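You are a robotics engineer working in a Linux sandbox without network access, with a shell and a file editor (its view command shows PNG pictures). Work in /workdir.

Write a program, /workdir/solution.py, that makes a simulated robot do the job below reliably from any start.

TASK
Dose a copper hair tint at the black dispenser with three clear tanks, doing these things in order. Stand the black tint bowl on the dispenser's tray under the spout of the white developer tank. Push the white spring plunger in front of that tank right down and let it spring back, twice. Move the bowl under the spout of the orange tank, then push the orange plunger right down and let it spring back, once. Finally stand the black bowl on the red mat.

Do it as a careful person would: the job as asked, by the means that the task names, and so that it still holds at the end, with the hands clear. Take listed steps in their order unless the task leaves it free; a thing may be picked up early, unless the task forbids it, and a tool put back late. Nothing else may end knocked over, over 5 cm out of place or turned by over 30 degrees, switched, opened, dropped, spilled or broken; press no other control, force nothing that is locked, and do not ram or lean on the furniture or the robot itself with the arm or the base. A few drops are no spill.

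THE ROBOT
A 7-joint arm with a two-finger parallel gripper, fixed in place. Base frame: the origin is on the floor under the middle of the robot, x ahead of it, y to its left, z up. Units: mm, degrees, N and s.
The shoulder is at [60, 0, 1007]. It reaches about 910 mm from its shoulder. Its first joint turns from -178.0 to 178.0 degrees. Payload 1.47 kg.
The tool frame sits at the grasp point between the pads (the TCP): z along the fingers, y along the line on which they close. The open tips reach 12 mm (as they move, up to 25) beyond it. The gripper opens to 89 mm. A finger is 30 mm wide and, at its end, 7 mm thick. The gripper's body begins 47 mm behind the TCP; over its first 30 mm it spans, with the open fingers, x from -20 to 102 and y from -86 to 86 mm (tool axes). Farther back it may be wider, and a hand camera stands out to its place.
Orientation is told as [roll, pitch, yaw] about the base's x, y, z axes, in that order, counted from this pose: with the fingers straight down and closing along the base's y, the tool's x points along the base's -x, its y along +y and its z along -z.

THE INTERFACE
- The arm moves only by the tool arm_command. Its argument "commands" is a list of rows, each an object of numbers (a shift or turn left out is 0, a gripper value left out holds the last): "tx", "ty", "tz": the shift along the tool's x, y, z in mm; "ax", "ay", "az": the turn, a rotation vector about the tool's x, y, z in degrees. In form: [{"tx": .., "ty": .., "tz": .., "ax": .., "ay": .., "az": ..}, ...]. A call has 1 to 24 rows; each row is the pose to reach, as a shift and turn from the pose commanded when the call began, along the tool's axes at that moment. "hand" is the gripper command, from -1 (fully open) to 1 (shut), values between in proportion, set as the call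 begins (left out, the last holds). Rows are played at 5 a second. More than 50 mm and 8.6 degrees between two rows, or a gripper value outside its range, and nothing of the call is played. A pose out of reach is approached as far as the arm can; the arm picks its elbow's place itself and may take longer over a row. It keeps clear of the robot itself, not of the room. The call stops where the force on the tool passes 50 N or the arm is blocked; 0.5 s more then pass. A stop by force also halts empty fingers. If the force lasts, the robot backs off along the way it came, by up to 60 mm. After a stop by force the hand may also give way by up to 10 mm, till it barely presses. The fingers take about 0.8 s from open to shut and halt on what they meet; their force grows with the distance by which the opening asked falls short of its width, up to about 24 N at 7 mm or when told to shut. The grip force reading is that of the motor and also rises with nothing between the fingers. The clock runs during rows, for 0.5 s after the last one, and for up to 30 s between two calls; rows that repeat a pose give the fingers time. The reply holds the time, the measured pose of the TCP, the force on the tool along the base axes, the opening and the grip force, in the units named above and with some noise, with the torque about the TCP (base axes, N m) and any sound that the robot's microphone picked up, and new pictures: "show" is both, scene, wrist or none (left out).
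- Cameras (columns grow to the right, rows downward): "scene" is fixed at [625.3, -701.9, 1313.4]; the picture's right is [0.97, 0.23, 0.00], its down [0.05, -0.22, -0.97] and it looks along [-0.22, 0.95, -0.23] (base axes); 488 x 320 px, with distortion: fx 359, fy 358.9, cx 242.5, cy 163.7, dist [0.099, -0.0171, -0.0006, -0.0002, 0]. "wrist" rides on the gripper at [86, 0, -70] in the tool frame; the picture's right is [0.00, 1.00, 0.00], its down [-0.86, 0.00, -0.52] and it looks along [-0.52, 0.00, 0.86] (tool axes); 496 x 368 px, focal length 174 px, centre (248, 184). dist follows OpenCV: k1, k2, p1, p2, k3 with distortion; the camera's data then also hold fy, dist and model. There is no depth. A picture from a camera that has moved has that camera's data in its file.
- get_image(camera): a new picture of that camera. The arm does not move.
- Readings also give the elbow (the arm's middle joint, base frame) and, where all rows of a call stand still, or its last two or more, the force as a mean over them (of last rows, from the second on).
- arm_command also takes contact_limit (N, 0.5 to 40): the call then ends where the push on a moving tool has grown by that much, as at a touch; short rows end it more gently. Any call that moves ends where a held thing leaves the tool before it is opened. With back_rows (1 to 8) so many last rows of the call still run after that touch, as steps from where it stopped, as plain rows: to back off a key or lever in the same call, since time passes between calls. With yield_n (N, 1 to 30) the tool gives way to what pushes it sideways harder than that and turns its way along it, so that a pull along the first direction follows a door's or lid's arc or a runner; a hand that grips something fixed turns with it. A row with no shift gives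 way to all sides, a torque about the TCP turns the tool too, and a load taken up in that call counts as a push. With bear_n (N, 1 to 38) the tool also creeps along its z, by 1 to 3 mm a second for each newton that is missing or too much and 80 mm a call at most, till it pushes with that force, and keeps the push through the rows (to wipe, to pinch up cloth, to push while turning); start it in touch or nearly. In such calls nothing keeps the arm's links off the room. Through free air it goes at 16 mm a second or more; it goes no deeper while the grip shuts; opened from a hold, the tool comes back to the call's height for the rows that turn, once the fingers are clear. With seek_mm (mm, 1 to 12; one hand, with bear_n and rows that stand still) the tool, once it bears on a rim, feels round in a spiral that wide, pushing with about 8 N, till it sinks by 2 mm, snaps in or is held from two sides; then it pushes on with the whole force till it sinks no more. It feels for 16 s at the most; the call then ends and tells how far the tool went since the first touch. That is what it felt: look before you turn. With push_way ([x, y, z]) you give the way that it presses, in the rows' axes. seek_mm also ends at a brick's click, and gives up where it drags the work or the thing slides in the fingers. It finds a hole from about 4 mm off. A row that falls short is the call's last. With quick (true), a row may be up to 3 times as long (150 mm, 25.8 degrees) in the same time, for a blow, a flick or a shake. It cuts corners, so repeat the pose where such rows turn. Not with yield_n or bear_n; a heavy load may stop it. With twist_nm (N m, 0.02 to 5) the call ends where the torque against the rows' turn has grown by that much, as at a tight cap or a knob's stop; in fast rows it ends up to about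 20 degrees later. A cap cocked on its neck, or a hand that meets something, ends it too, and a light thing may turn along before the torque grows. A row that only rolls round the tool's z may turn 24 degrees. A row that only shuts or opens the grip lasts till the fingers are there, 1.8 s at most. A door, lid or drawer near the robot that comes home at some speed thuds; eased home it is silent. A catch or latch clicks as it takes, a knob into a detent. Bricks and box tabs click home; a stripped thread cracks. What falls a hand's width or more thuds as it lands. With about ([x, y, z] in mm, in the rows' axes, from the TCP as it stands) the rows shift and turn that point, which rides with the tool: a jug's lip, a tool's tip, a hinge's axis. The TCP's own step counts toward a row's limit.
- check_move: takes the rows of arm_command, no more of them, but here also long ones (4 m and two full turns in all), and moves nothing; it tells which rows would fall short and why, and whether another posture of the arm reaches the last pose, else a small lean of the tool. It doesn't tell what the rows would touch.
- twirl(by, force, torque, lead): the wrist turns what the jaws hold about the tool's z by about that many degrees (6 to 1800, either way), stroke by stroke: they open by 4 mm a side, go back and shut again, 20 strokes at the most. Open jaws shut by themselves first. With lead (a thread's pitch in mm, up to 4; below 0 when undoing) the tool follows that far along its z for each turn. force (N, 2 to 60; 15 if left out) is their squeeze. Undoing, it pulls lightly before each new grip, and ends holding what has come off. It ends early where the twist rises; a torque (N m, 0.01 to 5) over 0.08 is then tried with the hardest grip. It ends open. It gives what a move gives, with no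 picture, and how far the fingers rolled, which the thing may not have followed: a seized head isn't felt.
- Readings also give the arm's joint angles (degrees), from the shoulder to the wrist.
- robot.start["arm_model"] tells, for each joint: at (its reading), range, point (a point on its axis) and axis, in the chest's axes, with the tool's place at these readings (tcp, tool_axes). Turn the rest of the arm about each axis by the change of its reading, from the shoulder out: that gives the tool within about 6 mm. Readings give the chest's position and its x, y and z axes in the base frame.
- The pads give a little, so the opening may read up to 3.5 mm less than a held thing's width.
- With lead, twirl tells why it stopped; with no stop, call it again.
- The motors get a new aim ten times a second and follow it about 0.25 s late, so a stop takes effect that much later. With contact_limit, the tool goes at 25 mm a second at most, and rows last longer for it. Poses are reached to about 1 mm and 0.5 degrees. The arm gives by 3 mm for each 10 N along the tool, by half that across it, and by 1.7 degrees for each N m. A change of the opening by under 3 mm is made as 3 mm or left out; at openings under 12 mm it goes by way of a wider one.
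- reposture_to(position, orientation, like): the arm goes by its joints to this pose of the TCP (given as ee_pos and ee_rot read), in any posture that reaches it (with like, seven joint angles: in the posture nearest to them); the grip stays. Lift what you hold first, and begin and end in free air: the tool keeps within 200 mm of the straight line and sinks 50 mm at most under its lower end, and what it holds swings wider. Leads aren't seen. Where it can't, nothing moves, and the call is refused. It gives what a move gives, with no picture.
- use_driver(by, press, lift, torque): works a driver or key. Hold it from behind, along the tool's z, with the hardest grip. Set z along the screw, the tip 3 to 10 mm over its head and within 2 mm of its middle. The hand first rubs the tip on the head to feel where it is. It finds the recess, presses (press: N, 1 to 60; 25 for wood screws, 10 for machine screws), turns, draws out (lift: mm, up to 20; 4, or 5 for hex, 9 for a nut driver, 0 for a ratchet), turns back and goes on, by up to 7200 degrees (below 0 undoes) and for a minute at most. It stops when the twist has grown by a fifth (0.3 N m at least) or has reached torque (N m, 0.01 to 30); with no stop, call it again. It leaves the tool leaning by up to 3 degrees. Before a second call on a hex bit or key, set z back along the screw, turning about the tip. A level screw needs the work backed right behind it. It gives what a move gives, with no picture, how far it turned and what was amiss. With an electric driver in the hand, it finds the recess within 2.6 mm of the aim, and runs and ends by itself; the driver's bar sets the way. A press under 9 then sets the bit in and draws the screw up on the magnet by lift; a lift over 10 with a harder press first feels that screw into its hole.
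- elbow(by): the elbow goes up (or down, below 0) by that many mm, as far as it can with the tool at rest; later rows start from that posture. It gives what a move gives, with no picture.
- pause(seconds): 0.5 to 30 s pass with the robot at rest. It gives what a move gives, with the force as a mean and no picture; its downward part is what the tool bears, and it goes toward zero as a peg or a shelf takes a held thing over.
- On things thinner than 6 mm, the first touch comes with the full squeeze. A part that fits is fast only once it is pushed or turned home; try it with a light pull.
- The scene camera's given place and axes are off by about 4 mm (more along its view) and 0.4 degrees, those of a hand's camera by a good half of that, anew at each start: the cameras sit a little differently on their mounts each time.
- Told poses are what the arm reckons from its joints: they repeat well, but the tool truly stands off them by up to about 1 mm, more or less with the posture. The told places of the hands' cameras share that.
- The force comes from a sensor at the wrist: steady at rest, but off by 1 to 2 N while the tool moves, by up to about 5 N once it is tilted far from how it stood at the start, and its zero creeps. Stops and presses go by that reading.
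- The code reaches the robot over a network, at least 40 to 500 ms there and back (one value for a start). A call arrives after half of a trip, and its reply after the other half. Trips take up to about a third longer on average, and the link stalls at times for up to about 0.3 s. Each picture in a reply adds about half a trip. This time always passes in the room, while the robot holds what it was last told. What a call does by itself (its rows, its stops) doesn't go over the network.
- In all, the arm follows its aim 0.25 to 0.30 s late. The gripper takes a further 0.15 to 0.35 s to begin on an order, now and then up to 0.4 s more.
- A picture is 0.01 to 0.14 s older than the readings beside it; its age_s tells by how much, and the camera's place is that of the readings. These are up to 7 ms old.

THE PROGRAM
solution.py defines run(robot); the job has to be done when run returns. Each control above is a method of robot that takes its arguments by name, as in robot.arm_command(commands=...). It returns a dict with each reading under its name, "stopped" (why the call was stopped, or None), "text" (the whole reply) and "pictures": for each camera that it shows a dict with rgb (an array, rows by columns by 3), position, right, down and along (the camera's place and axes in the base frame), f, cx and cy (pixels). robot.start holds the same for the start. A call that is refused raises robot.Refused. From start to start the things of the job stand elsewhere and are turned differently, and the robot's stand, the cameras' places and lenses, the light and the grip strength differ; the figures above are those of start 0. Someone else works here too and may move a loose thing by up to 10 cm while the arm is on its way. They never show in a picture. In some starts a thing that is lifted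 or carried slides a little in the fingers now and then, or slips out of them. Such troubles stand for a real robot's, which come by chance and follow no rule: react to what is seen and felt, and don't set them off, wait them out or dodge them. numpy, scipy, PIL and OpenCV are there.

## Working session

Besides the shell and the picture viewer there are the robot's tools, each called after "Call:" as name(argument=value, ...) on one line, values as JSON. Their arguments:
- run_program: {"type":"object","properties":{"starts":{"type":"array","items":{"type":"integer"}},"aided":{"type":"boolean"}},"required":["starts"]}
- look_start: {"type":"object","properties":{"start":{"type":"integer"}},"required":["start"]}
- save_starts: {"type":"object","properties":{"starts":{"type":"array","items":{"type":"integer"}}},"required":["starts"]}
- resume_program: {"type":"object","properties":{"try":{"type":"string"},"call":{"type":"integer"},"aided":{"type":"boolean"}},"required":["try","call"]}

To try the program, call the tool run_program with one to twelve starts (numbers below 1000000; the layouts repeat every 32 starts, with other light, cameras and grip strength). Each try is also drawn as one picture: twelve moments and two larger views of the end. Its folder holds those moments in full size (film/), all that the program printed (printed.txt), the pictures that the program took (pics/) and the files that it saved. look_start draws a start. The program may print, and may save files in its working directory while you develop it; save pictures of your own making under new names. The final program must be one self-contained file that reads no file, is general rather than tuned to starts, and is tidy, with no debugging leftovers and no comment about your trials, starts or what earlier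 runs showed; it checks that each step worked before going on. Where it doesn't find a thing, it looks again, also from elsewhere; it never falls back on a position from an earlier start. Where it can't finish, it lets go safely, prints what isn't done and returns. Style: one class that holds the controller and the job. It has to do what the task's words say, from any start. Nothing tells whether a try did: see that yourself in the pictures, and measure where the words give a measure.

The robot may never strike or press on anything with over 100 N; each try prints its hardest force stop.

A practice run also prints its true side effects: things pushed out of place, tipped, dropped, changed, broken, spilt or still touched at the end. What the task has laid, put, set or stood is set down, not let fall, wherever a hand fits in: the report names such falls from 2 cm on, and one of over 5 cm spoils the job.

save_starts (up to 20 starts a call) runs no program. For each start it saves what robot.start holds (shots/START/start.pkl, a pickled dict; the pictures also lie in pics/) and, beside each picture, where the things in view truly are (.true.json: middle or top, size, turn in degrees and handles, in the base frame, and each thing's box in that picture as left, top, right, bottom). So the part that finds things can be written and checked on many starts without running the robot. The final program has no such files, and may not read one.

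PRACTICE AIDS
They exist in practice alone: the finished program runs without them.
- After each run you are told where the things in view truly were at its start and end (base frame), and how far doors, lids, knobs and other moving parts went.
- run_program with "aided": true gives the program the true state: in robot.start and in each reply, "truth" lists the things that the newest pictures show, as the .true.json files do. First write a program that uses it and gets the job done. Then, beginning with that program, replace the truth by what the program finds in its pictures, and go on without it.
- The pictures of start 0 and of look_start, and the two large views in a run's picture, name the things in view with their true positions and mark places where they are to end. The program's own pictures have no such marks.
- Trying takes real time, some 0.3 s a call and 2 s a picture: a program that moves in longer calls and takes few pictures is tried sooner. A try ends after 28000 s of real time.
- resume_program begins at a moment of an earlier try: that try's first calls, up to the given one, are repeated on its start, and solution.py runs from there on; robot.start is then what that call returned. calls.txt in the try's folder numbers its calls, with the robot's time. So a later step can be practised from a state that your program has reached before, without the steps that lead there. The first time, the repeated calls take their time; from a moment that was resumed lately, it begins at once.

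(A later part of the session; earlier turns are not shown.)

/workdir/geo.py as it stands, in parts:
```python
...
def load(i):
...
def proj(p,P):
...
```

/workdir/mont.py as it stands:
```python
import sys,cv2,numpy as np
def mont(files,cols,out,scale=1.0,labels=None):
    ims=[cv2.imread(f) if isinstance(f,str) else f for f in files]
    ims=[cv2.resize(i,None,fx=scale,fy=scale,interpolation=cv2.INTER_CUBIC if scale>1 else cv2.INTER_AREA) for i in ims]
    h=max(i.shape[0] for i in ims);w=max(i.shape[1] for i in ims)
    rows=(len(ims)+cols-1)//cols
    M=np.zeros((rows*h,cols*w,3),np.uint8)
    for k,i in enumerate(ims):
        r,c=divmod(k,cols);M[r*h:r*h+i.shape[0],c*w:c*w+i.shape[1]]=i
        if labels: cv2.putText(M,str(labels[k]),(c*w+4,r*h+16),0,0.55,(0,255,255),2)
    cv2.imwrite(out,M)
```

View /workdir/runs/003_start0/film.png

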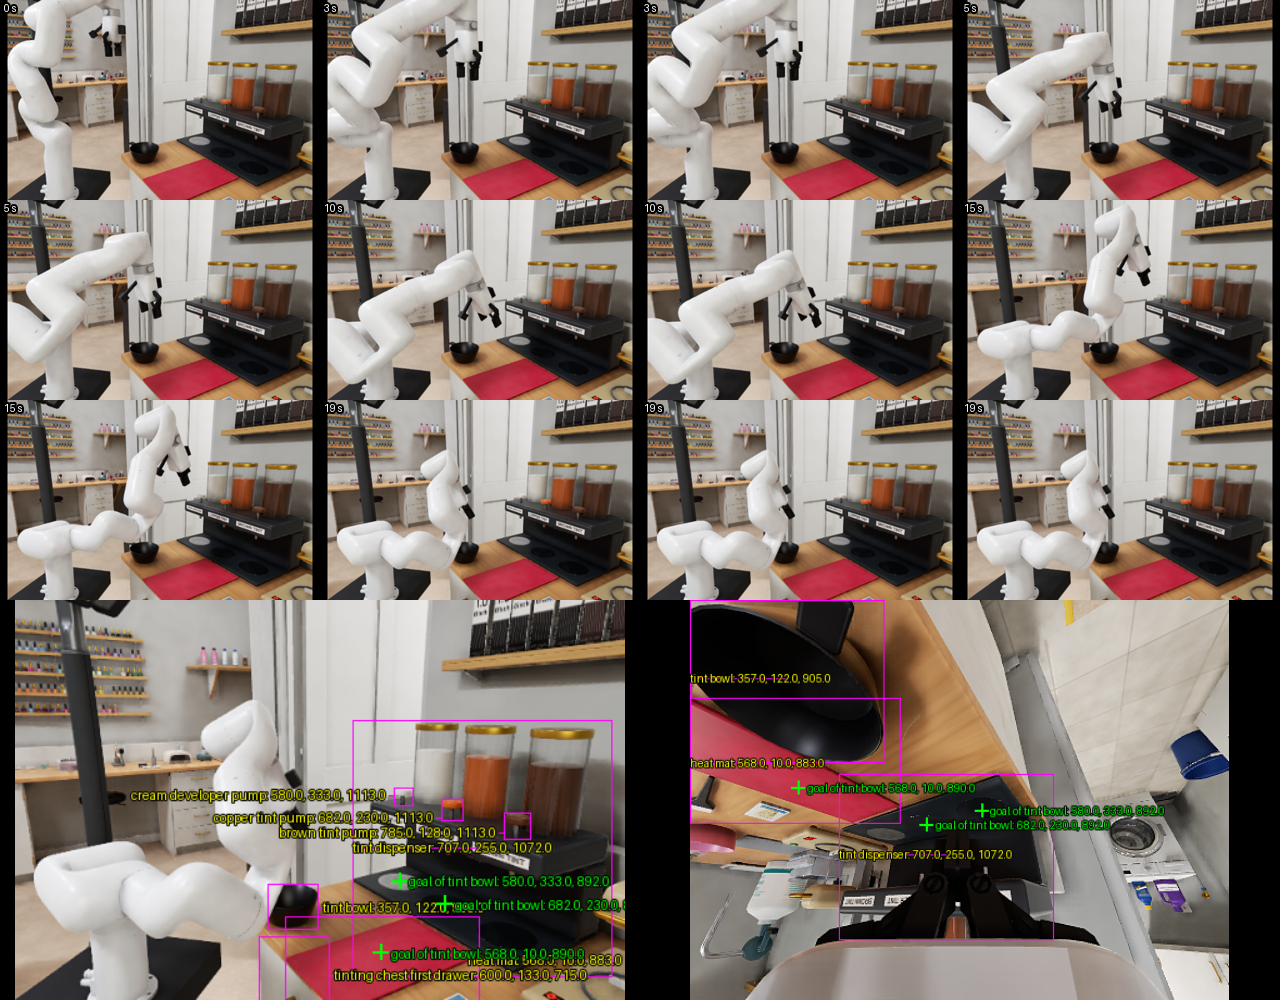

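```bash
cd /workdir; ls runs/003_start0 runs/003_start0/*/; cat runs/003_start0/calls.txt | cut -c1-200 | head -8; python3 -c "
from mont import *
import glob
f=sorted(glob.glob('runs/003_start0/pics/*wrist.png'))[-10:]
mont(f[:9],3,'v/z.png',1.3,[x[-13:-10] for x in f])
"
```

```text
runs/003_start0:
calls.txt
film
film.png
pics
printed.txt
solution.py

runs/003_start0/film/:
00_0s.png
01_3s.png
02_3s.png
03_5s.png
04_5s.png
05_10s.png
06_10s.png
07_15s.png
08_15s.png
09_19s.png
10_19s.png
11_19s.png

runs/003_start0/pics/:
000_scene.json
000_scene.png
000_wrist.json
000_wrist.png
002_scene.json
002_scene.png
002_wrist.json
002_wrist.png
004_scene.json
004_scene.png
004_wrist.json
004_wrist.png
006_wrist.json
006_wrist.png
008_wrist.json
008_wrist.png
010_scene.json
010_scene.png
010_wrist.json
010_wrist.png
012_wrist.json
012_wrist.png
014_wrist.json
014_wrist.png
016_scene.json
016_scene.png
016_wrist.json
016_wrist.png
018_wrist.json
018_wrist.png
020_scene.json
020_scene.png
020_wrist.json
020_wrist.png
1 0.1 s check_move
2 3.1 s arm_command
3 3.2 s check_move
4 5.4 s arm_command
5 5.6 s check_move
6 6.8 s arm_command
7 6.9 s check_move
8 7.9 s arm_command
```

View /workdir/v/z.png

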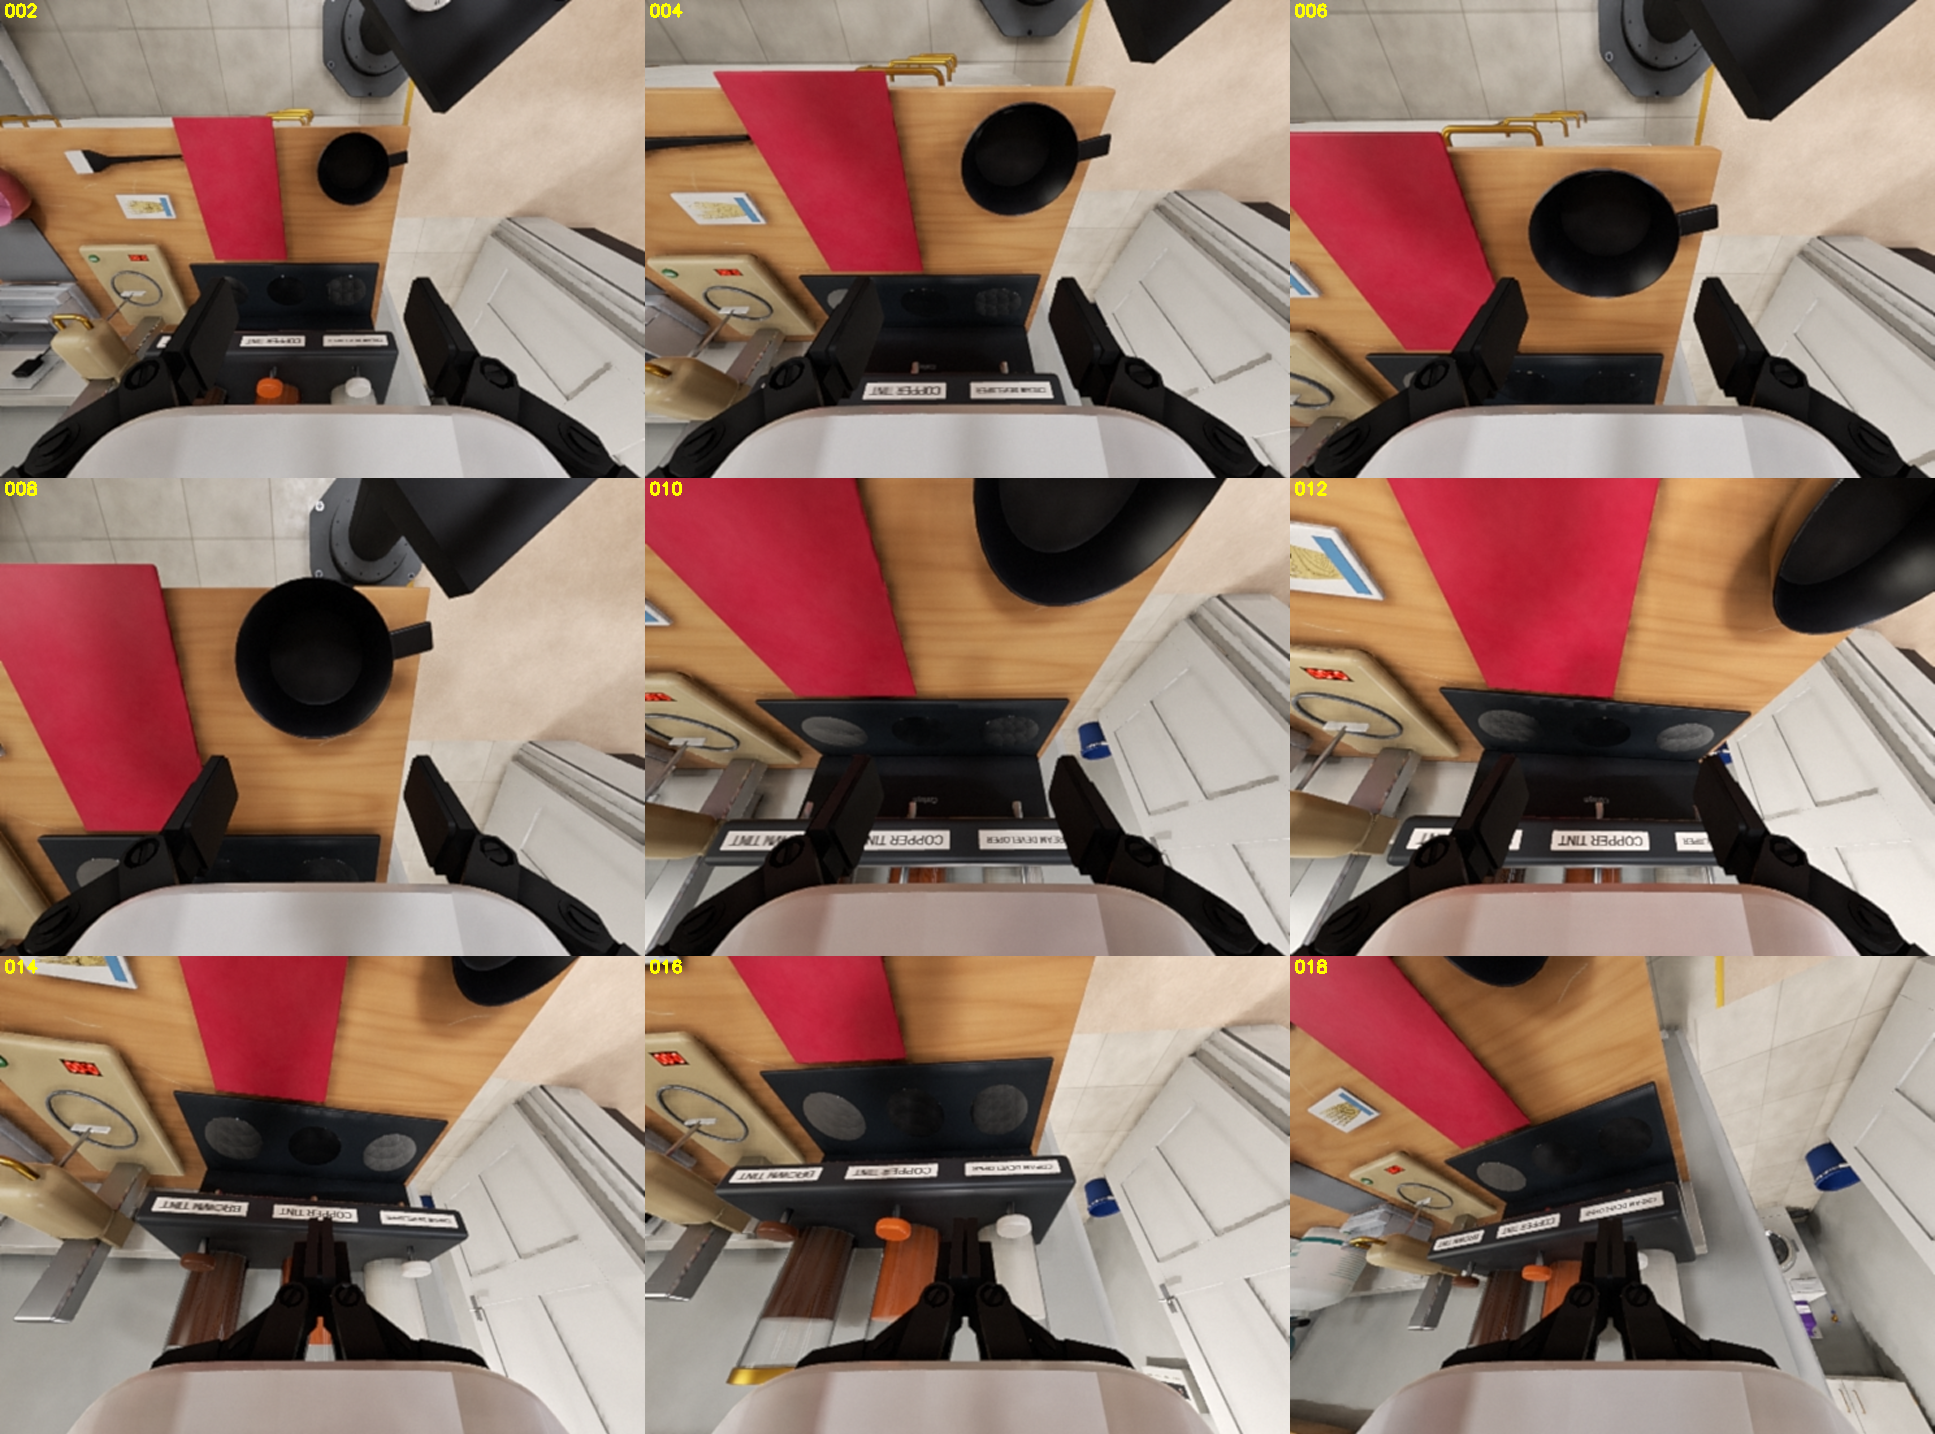

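```bash
cd /workdir; cat > rect.py <<'E'
from geo import *
from mont import mont
def rectify(p,O,A,Bv,ar,br,sc=3,grid=20):
    a=np.arange(ar[0],ar[1],1/sc);b=np.arange(br[1],br[0],-1/sc)
    aa,bb=np.meshgrid(a,b)
    P=O+aa.reshape(-1,1)*np.array(A)+bb.reshape(-1,1)*np.array(Bv)
    uv=proj(p,P).astype(np.float32)-0.5
    im=cv2.remap(p['rgb'][...,::-1].copy(),uv[:,0].reshape(aa.shape),uv[:,1].reshape(aa.shape),cv2.INTER_CUBIC)
    if grid:
      for g in range(int(np.ceil(ar[0]/grid))*grid,ar[1],grid):
        for h in range(int(np.ceil(br[0]/grid))*grid,br[1],grid):
            cv2.circle(im,(int((g-ar[0])*sc),int((br[1]-h)*sc)),2 if g and h else 3,(0,255,0) if g and h else (0,0,255),-1)
    return im
def pic(path):
    p=json.load(open(path+'.json'));p={k:(np.array(v) if isinstance(v,list) else v) for k,v in p.items()}
    p['rgb']=cv2.imread(path+'.png')[...,::-1].copy();return p
E
python3 - <<'E'
from rect import *
ims=[]
for i in (2,6,29):
    s,th,R,o=load(i)
    ims.append(rectify(s['pictures']['scene'],np.array(s['ee_pos']),[0,1,0],[0,0,1],(-100,100),(-30,260),2.4))
for i in (10,11,18):
    s,th,R,o=load(i)
    ims.append(rectify(s['pictures']['scene'],np.array(s['ee_pos']),[-1,0,0],[0,0,1],(-80,120),(-30,260),2.4))
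mont(ims,3,'v/z.png')
E
```

```text
(no output)
```

View /workdir/v/z.png

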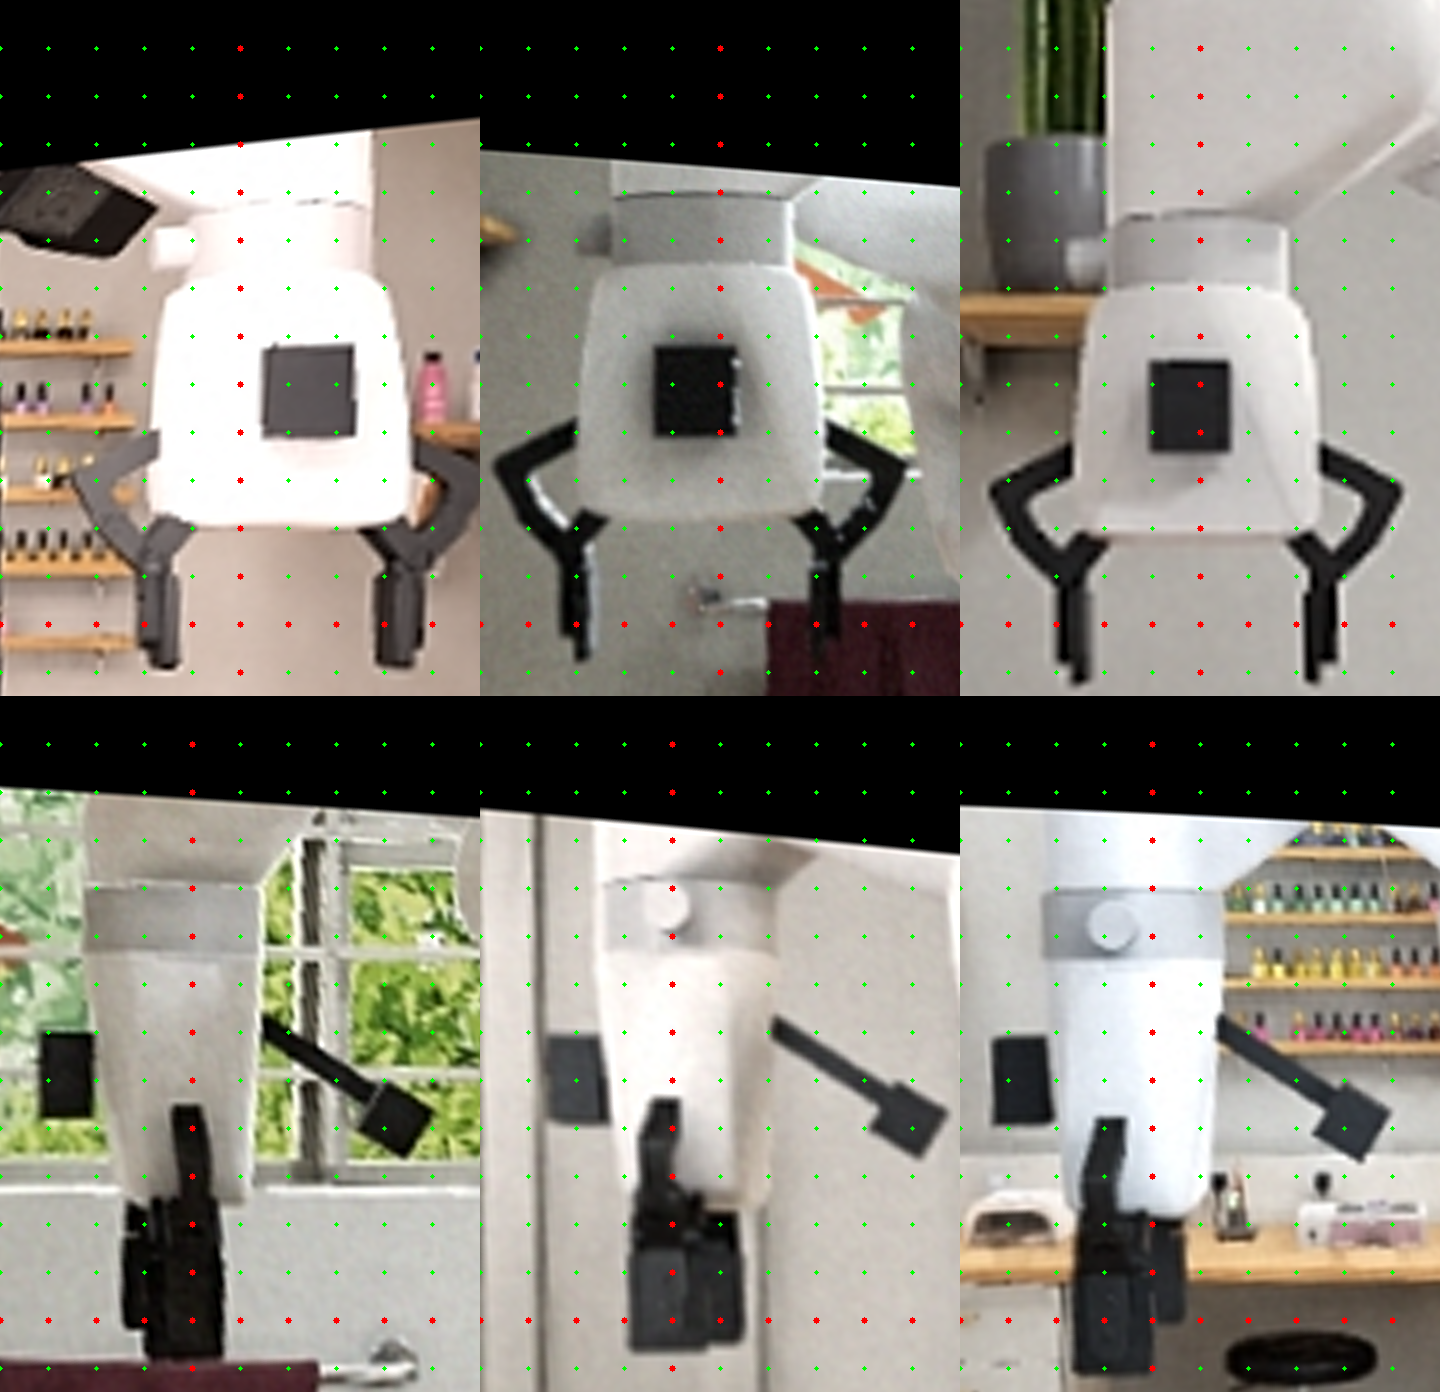

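```bash
cd /workdir; python3 - <<'E'
from rect import *
s,th,R,o=load(0)
ims=[]
d='runs/003_start0/pics/'
X,Y,Z=R.T
ims.append(rectify(pic(d+'008_wrist'),o+931*Z,X,Y,(-100,80),(-380,-220),4,10))
ims.append(rectify(pic(d+'008_wrist'),o+883*Z,X,Y,(-100,80),(-380,-220),4,10))
mont(ims,2,'v/z.png')
def g(p):
    p['rgb']=(255*(p['rgb']/255.)**0.55).astype(np.uint8);return p
ims=[rectify(g(pic(d+'016_wrist')),o+888*Z,X,Y,(-120,400),(-120,100),2.7,20),
rectify(g(pic(d+'010_wrist')),o-40*Y,X,Z,(-120,400),(960,1130),2.7,20),
rectify(g(pic(d+'016_wrist')),o-40*Y,X,Z,(-120,400),(960,1130),2.7,20)]
cv2.imwrite('v/z2.png',np.vstack([cv2.imread('v/z.png')[:,:1404]]+ims))
E
```

```text
(no output)
```

View /workdir/v/z2.png

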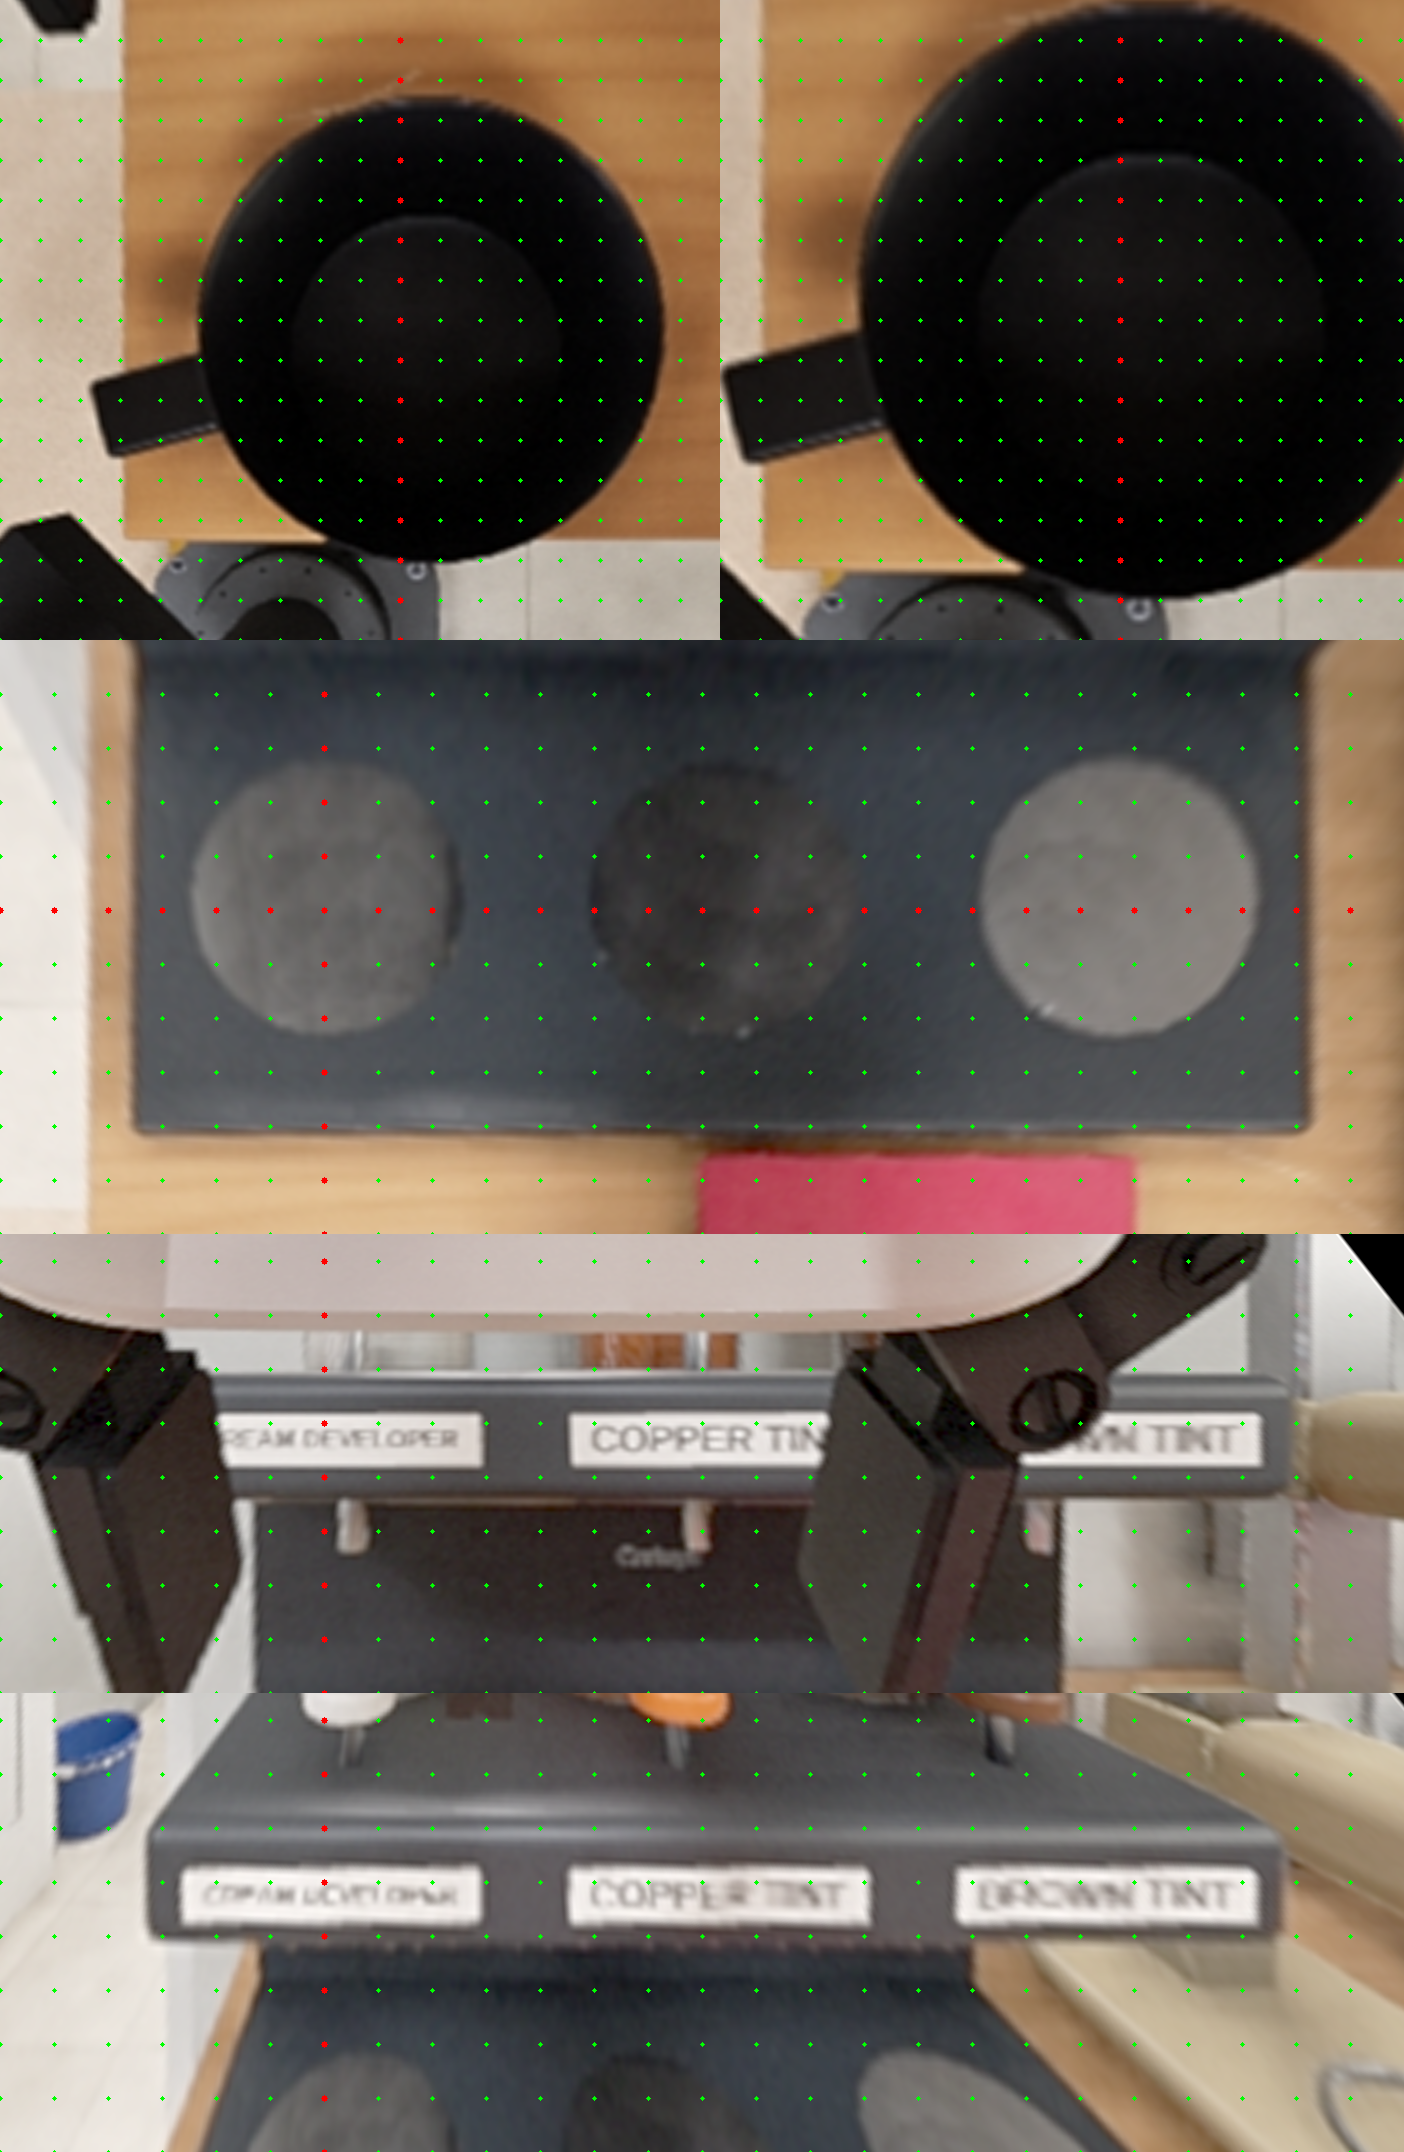

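```bash
cd /workdir; cat > clear.py <<'E'
import numpy as np
from scipy.spatial.transform import Rotation as Rot
def boxpts(x,y,z,n=5):
    g=np.meshgrid(*[np.linspace(a,b,max(2,int(abs(b-a)/n)+1)) for a,b in (x,y,z)])
    return np.stack([a.ravel() for a in g],1)
def hand(op):
    P=[]
    for z in np.arange(-47,-150,-4.):
        f=(-47-z)/103;a=24+13*f;b=51-6*f*f
        t=np.linspace(0,2*np.pi,60);e=0.45+0.3*f
        P.append(np.stack([a*np.sign(np.cos(t))*abs(np.cos(t))**e,b*np.sign(np.sin(t))*abs(np.sin(t))**e,0*t+z],1))
    for z in np.arange(-150,-290,-4.):
        t=np.linspace(0,2*np.pi,60);r=38 if z>-180 else 42
        P.append(np.stack([r*np.cos(t),r*np.sin(t),0*t+z],1))
    P.append(boxpts((-9,9),(-54,54),(-175,-155)))
    P.append(boxpts((-57,-33),(-18,18),(-121,-81)))
    P.append(boxpts((70,104),(-14,14),(-100,-60)))
    w=86-(89-op)/2*0.85
    P.append(boxpts((-7,7),(-w,w),(-70,-35)))
    return np.vstack(P)
def dbox(P,lo,hi):
    d=np.maximum(np.array(lo)-P,P-np.array(hi))
    return (np.linalg.norm(np.maximum(d,0),axis=1)+np.minimum(d.max(1),0)).min()
def grip(th,phi,side,al=17,depth=4):
    th,phi,al=np.radians([th,phi,al])
    u=np.array([np.sin(th),-np.cos(th),0]);Z=np.array([0,0,1.]);t=np.cross(u,Z)
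    w=u*np.sin(al)+Z*np.cos(al);n=u*np.cos(al)-Z*np.sin(al)
    z=-(w*np.cos(phi)+t*np.sin(phi));y=side*n
    return 58.5*u+51*Z-depth*w,np.stack([np.cross(y,z),y,z],1)
if __name__=='__main__':
  H=hand(36)
  for side in (1,-1):
    print('side',side,grip(0,0,side)[1][:,0])
    for th in (0,15,30,45,60,75,90):
        s=''
        for phi in (0,15,25,35,45,55):
            p,R=grip(th,phi,side,depth=0);P=H@R.T+p+[0,0,898]
            s+=f' | {dbox(P,(-70,-36,1032),(360,150,1077)):4.0f} {P[:,2].min()-898:3.0f} lean{np.degrees(np.arccos(-R[2,2])):3.0f}'
        print(th,s)
E
python3 clear.py; python3 - <<'E'
from rect import *
s,th,R,o=load(0)
d='runs/003_start0/pics/'
X,Y,Z=R.T
def g(p):
    p['rgb']=(255*(p['rgb']/255.)**0.6).astype(np.uint8);return p
ims=[]
for i in (29,21,4,12):
    s,th,R,o=load(i);p=s['pictures']['scene']
    b=np.array(th['tint bowl']['centre'],float);y=np.radians(th['tint bowl']['yaw']);b[:2]-=15*np.array([np.cos(y),np.sin(y)]);b[2]=880
    v=b-p['position'];v[2]=0;v/=np.linalg.norm(v)
    ims.append(rectify(g(p),b,[v[1],-v[0],0],[0,0,1],(-100,100),(-40,100),3.5,10))
mont(ims,2,'v/z.png')
E
```

```text
side 1 [1. 0. 0.]
0  |   -4  66 lean 17 |   -4  63 lean 23 |   -3  60 lean 30 |   -3  56 lean 38 |   -3  51 lean 47 |    0  46 lean 57
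15  |   -6  66 lean 17 |   -2  63 lean 23 |    0  60 lean 30 |    3  56 lean 38 |    8  51 lean 47 |   13  46 lean 57
30  |  -17  66 lean 17 |  -12  63 lean 23 |   -6  60 lean 30 |    5  56 lean 38 |   12  51 lean 47 |   21  46 lean 57
45  |  -20  66 lean 17 |  -22  63 lean 23 |  -22  60 lean 30 |  -18  56 lean 38 |   -2  51 lean 47 |   13  46 lean 57
60  |  -22  66 lean 17 |  -22  63 lean 23 |  -22  60 lean 30 |  -22  56 lean 38 |  -18  51 lean 47 |   -5  46 lean 57
75  |  -22  66 lean 17 |  -22  63 lean 23 |  -22  60 lean 30 |  -22  56 lean 38 |  -22  51 lean 47 |  -18  46 lean 57
90  |  -22  66 lean 17 |  -22  63 lean 23 |  -22  60 lean 30 |  -22  56 lean 38 |  -22  51 lean 47 |  -22  46 lean 57
side -1 [-1. -0.  0.]
0  |   -4  66 lean 17 |   -3  63 lean 23 |   -3  57 lean 30 |   -3  37 lean 38 |   -2  17 lean 47 |    1  -2 lean 57
15  |   -6  66 lean 17 |   -2  63 lean 23 |    0  57 lean 30 |    3  37 lean 38 |    8  17 lean 47 |   13  -2 lean 57
30  |  -11  66 lean 17 |   -4  63 lean 23 |    0  57 lean 30 |    6  37 lean 38 |   12  17 lean 47 |   21  -2 lean 57
45  |  -22  66 lean 17 |  -11  63 lean 23 |   -0  57 lean 30 |    6  37 lean 38 |   13  17 lean 47 |   23  -2 lean 57
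60  |  -22  66 lean 17 |  -21  63 lean 23 |  -16  57 lean 30 |   -1  37 lean 38 |   14  17 lean 47 |   24  -2 lean 57
75  |  -22  66 lean 17 |  -22  63 lean 23 |  -22  57 lean 30 |  -17  37 lean 38 |   -2  17 lean 47 |   14  -2 lean 57
90  |  -22  66 lean 17 |  -22  63 lean 23 |  -22  57 lean 30 |  -22  37 lean 38 |  -16  17 lean 47 |   -2  -2 lean 57
```

View /workdir/v/z.png

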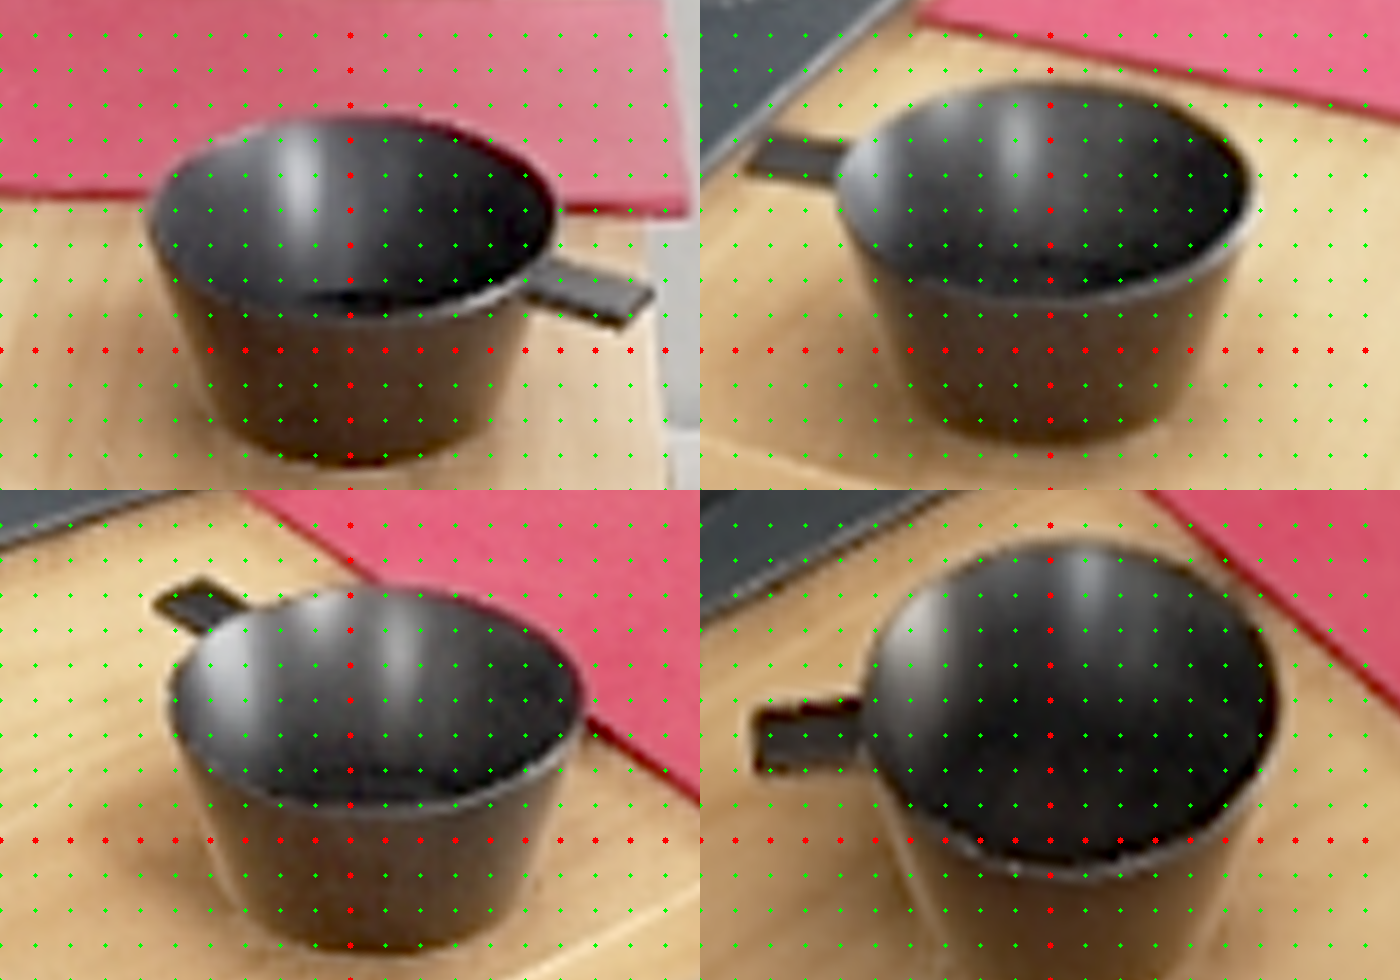

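```bash
cd /workdir; cat > kin.py <<'E'
import numpy as np,pickle
from scipy.spatial.transform import Rotation as Rot
class K:
    def __init__(s,start):
        m=start['arm_model'];c=np.array(start['chest position'])
        s.at=np.array(m['at']);s.ax=np.array(m['axis']);s.ax/=np.linalg.norm(s.ax,axis=1)[:,None]
        s.pt=np.array(m['point'])+c;s.tcp=np.array(m['tcp'])+c;s.Rt=Rot.from_matrix(np.array(m['tool_axes']).T).as_matrix();s.rng=np.array(m['range'])
    def fk(s,q):
        q=np.atleast_2d(q);N=len(q);R=np.tile(np.eye(3),(N,1,1));t=np.zeros((N,3));P=[];A=[]
        for j in range(7):
            p=R@s.pt[j]+t;P.append(p);A.append(R@s.ax[j])
            R=R@Rot.from_rotvec(np.radians(q[:,j]-s.at[j])[:,None]*s.ax[j]).as_matrix();t=p-R@s.pt[j]
        return R@s.tcp+t,R@s.Rt,np.stack(P,1),np.stack(A,1)
    def step(s,q,p,R,w=np.ones(7),it=3):
        for _ in range(it):
            x,Rx,P,A=s.fk(q)
            J=np.concatenate([np.cross(A,x[:,None]-P)/300,A],2).transpose(0,2,1)*w
            e=np.concatenate([(p-x)/300,Rot.from_matrix(R@Rx.transpose(0,2,1)).as_rotvec()],1)
            q=q+np.degrees(w*(J.transpose(0,2,1)@np.linalg.solve(J@J.transpose(0,2,1)+1e-5*np.eye(6),e[...,None]))[...,0])
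        return q
    def line(s,q0,q1,w=np.ones(7)):
        p0,R0,_,_=s.fk(q0);p1,R1,_,_=s.fk(q1);a=Rot.from_matrix(R0[0].T@R1[0]).as_rotvec();q=np.atleast_2d(q0)
        for f in np.linspace(0,1,15)[1:]:
            q=s.step(q,p0+f*(p1-p0),R0@Rot.from_rotvec(a*f).as_matrix(),w)
        return q[0]
E
python3 - <<'E'
from kin import *
import re
k=K(pickle.load(open('shots/0/start.pkl','rb')))
Q=[eval(x) for x in re.findall(r'q (\[.*?\])',open('runs/003_start0/printed.txt').read())]
Q=np.array(Q)
np.set_printoptions(precision=1,suppress=True)
for a,b in zip(Q,Q[1:]):
    print(b,k.line(a,b)-b,k.fk(b)[2][0,3])
print(k.fk(Q[-1])[0])
print(k.fk(np.zeros(7))[2],k.fk(np.zeros(7))[3],k.fk(np.zeros(7))[0],k.fk(np.zeros(7))[1])
E
```

```text
[ 104.   -71.8  -44.3  120.8  -50.   105.6 -163.4] [-6.6  5.9 -1.   0.9  4.5 -5.9 -4.5] [ 160.1 -250.  1134.3]
[ 105.3  -71.2  -50.4  133.7  -48.6  102.3 -154.3] [-0.1  0.1 -0.   0.   0.1 -0.1 -0.1] [ 169.4 -246.6 1133.2]
[ 120.7  -57.3  -62.8  116.6  -44.9  105.1 -156.7] [ 0.5 -0.7  0.1 -0.1 -0.4  0.5  0.5] [ 219.4 -177.2 1185.6]
[ 104.9  -78.9  -53.6  129.5  -64.5   85.1 -162.1] [-0.6  0.7 -0.2  0.1  0.5 -0.8 -0.3] [ 173.2 -261.3 1094.1]
[ 131.9 -109.1  -34.7  115.8  -89.1  122.4 -175.1] [-25.9  27.3 -23.    1.6  23.7 -33.6  -6.4] [ 276.6 -196.7  952. ]
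[ 147.5  -91.1  -24.    92.3  -91.9  130.8 -175.3] [-6.2  3.1 -6.2  0.   6.6 -6.5 -0.2] [ 319.4 -140.  1049.4]
[ 158.1  -82.6  -28.8   92.2  -92.7  128.9 -153.6] [-0.  0. -0. -0.  0. -0.  0.] [ 333.6  -82.8 1090.5]
[ 154.1  -78.2  -35.2  108.7  -82.8  125.9 -118.1] [ 6.5 -4.2  3.8 -0.2 -5.3  7.1  0.6] [ 323.4  -94.3 1109. ]
[146.5 -91.8 -41.  140.6 -84.5 123.  -94. ] [ 0.1 -0.1  0.  -0.  -0.   0.1  0. ] [ 324.3 -133.7 1037.5]
[[ 358.1  236.  1042.3]]
[[[  60.    -0.1 1007.1]
  [  60.    -0.1 1007.1]
  [  60.1   -0.1 1300.1]
  [ 112.5   -0.1 1300.2]
  [  35.1   -0.1 1642.7]
  [  35.1   -0.1 1642.7]
  [ -40.9   -0.1 1739.7]]] [[[ 0.  0.  1.]
  [-0.  1.  0.]
  [ 0. -0.  1.]
  [-0.  1.  0.]
  [ 0.  0.  1.]
  [-0.  1.  0.]
  [ 0. -0.  1.]]] [[ -40.8   -0.1 1889.5]] [[[-1.  0.  0.]
  [-0. -1. -0.]
  [ 0. -0.  1.]]]
```

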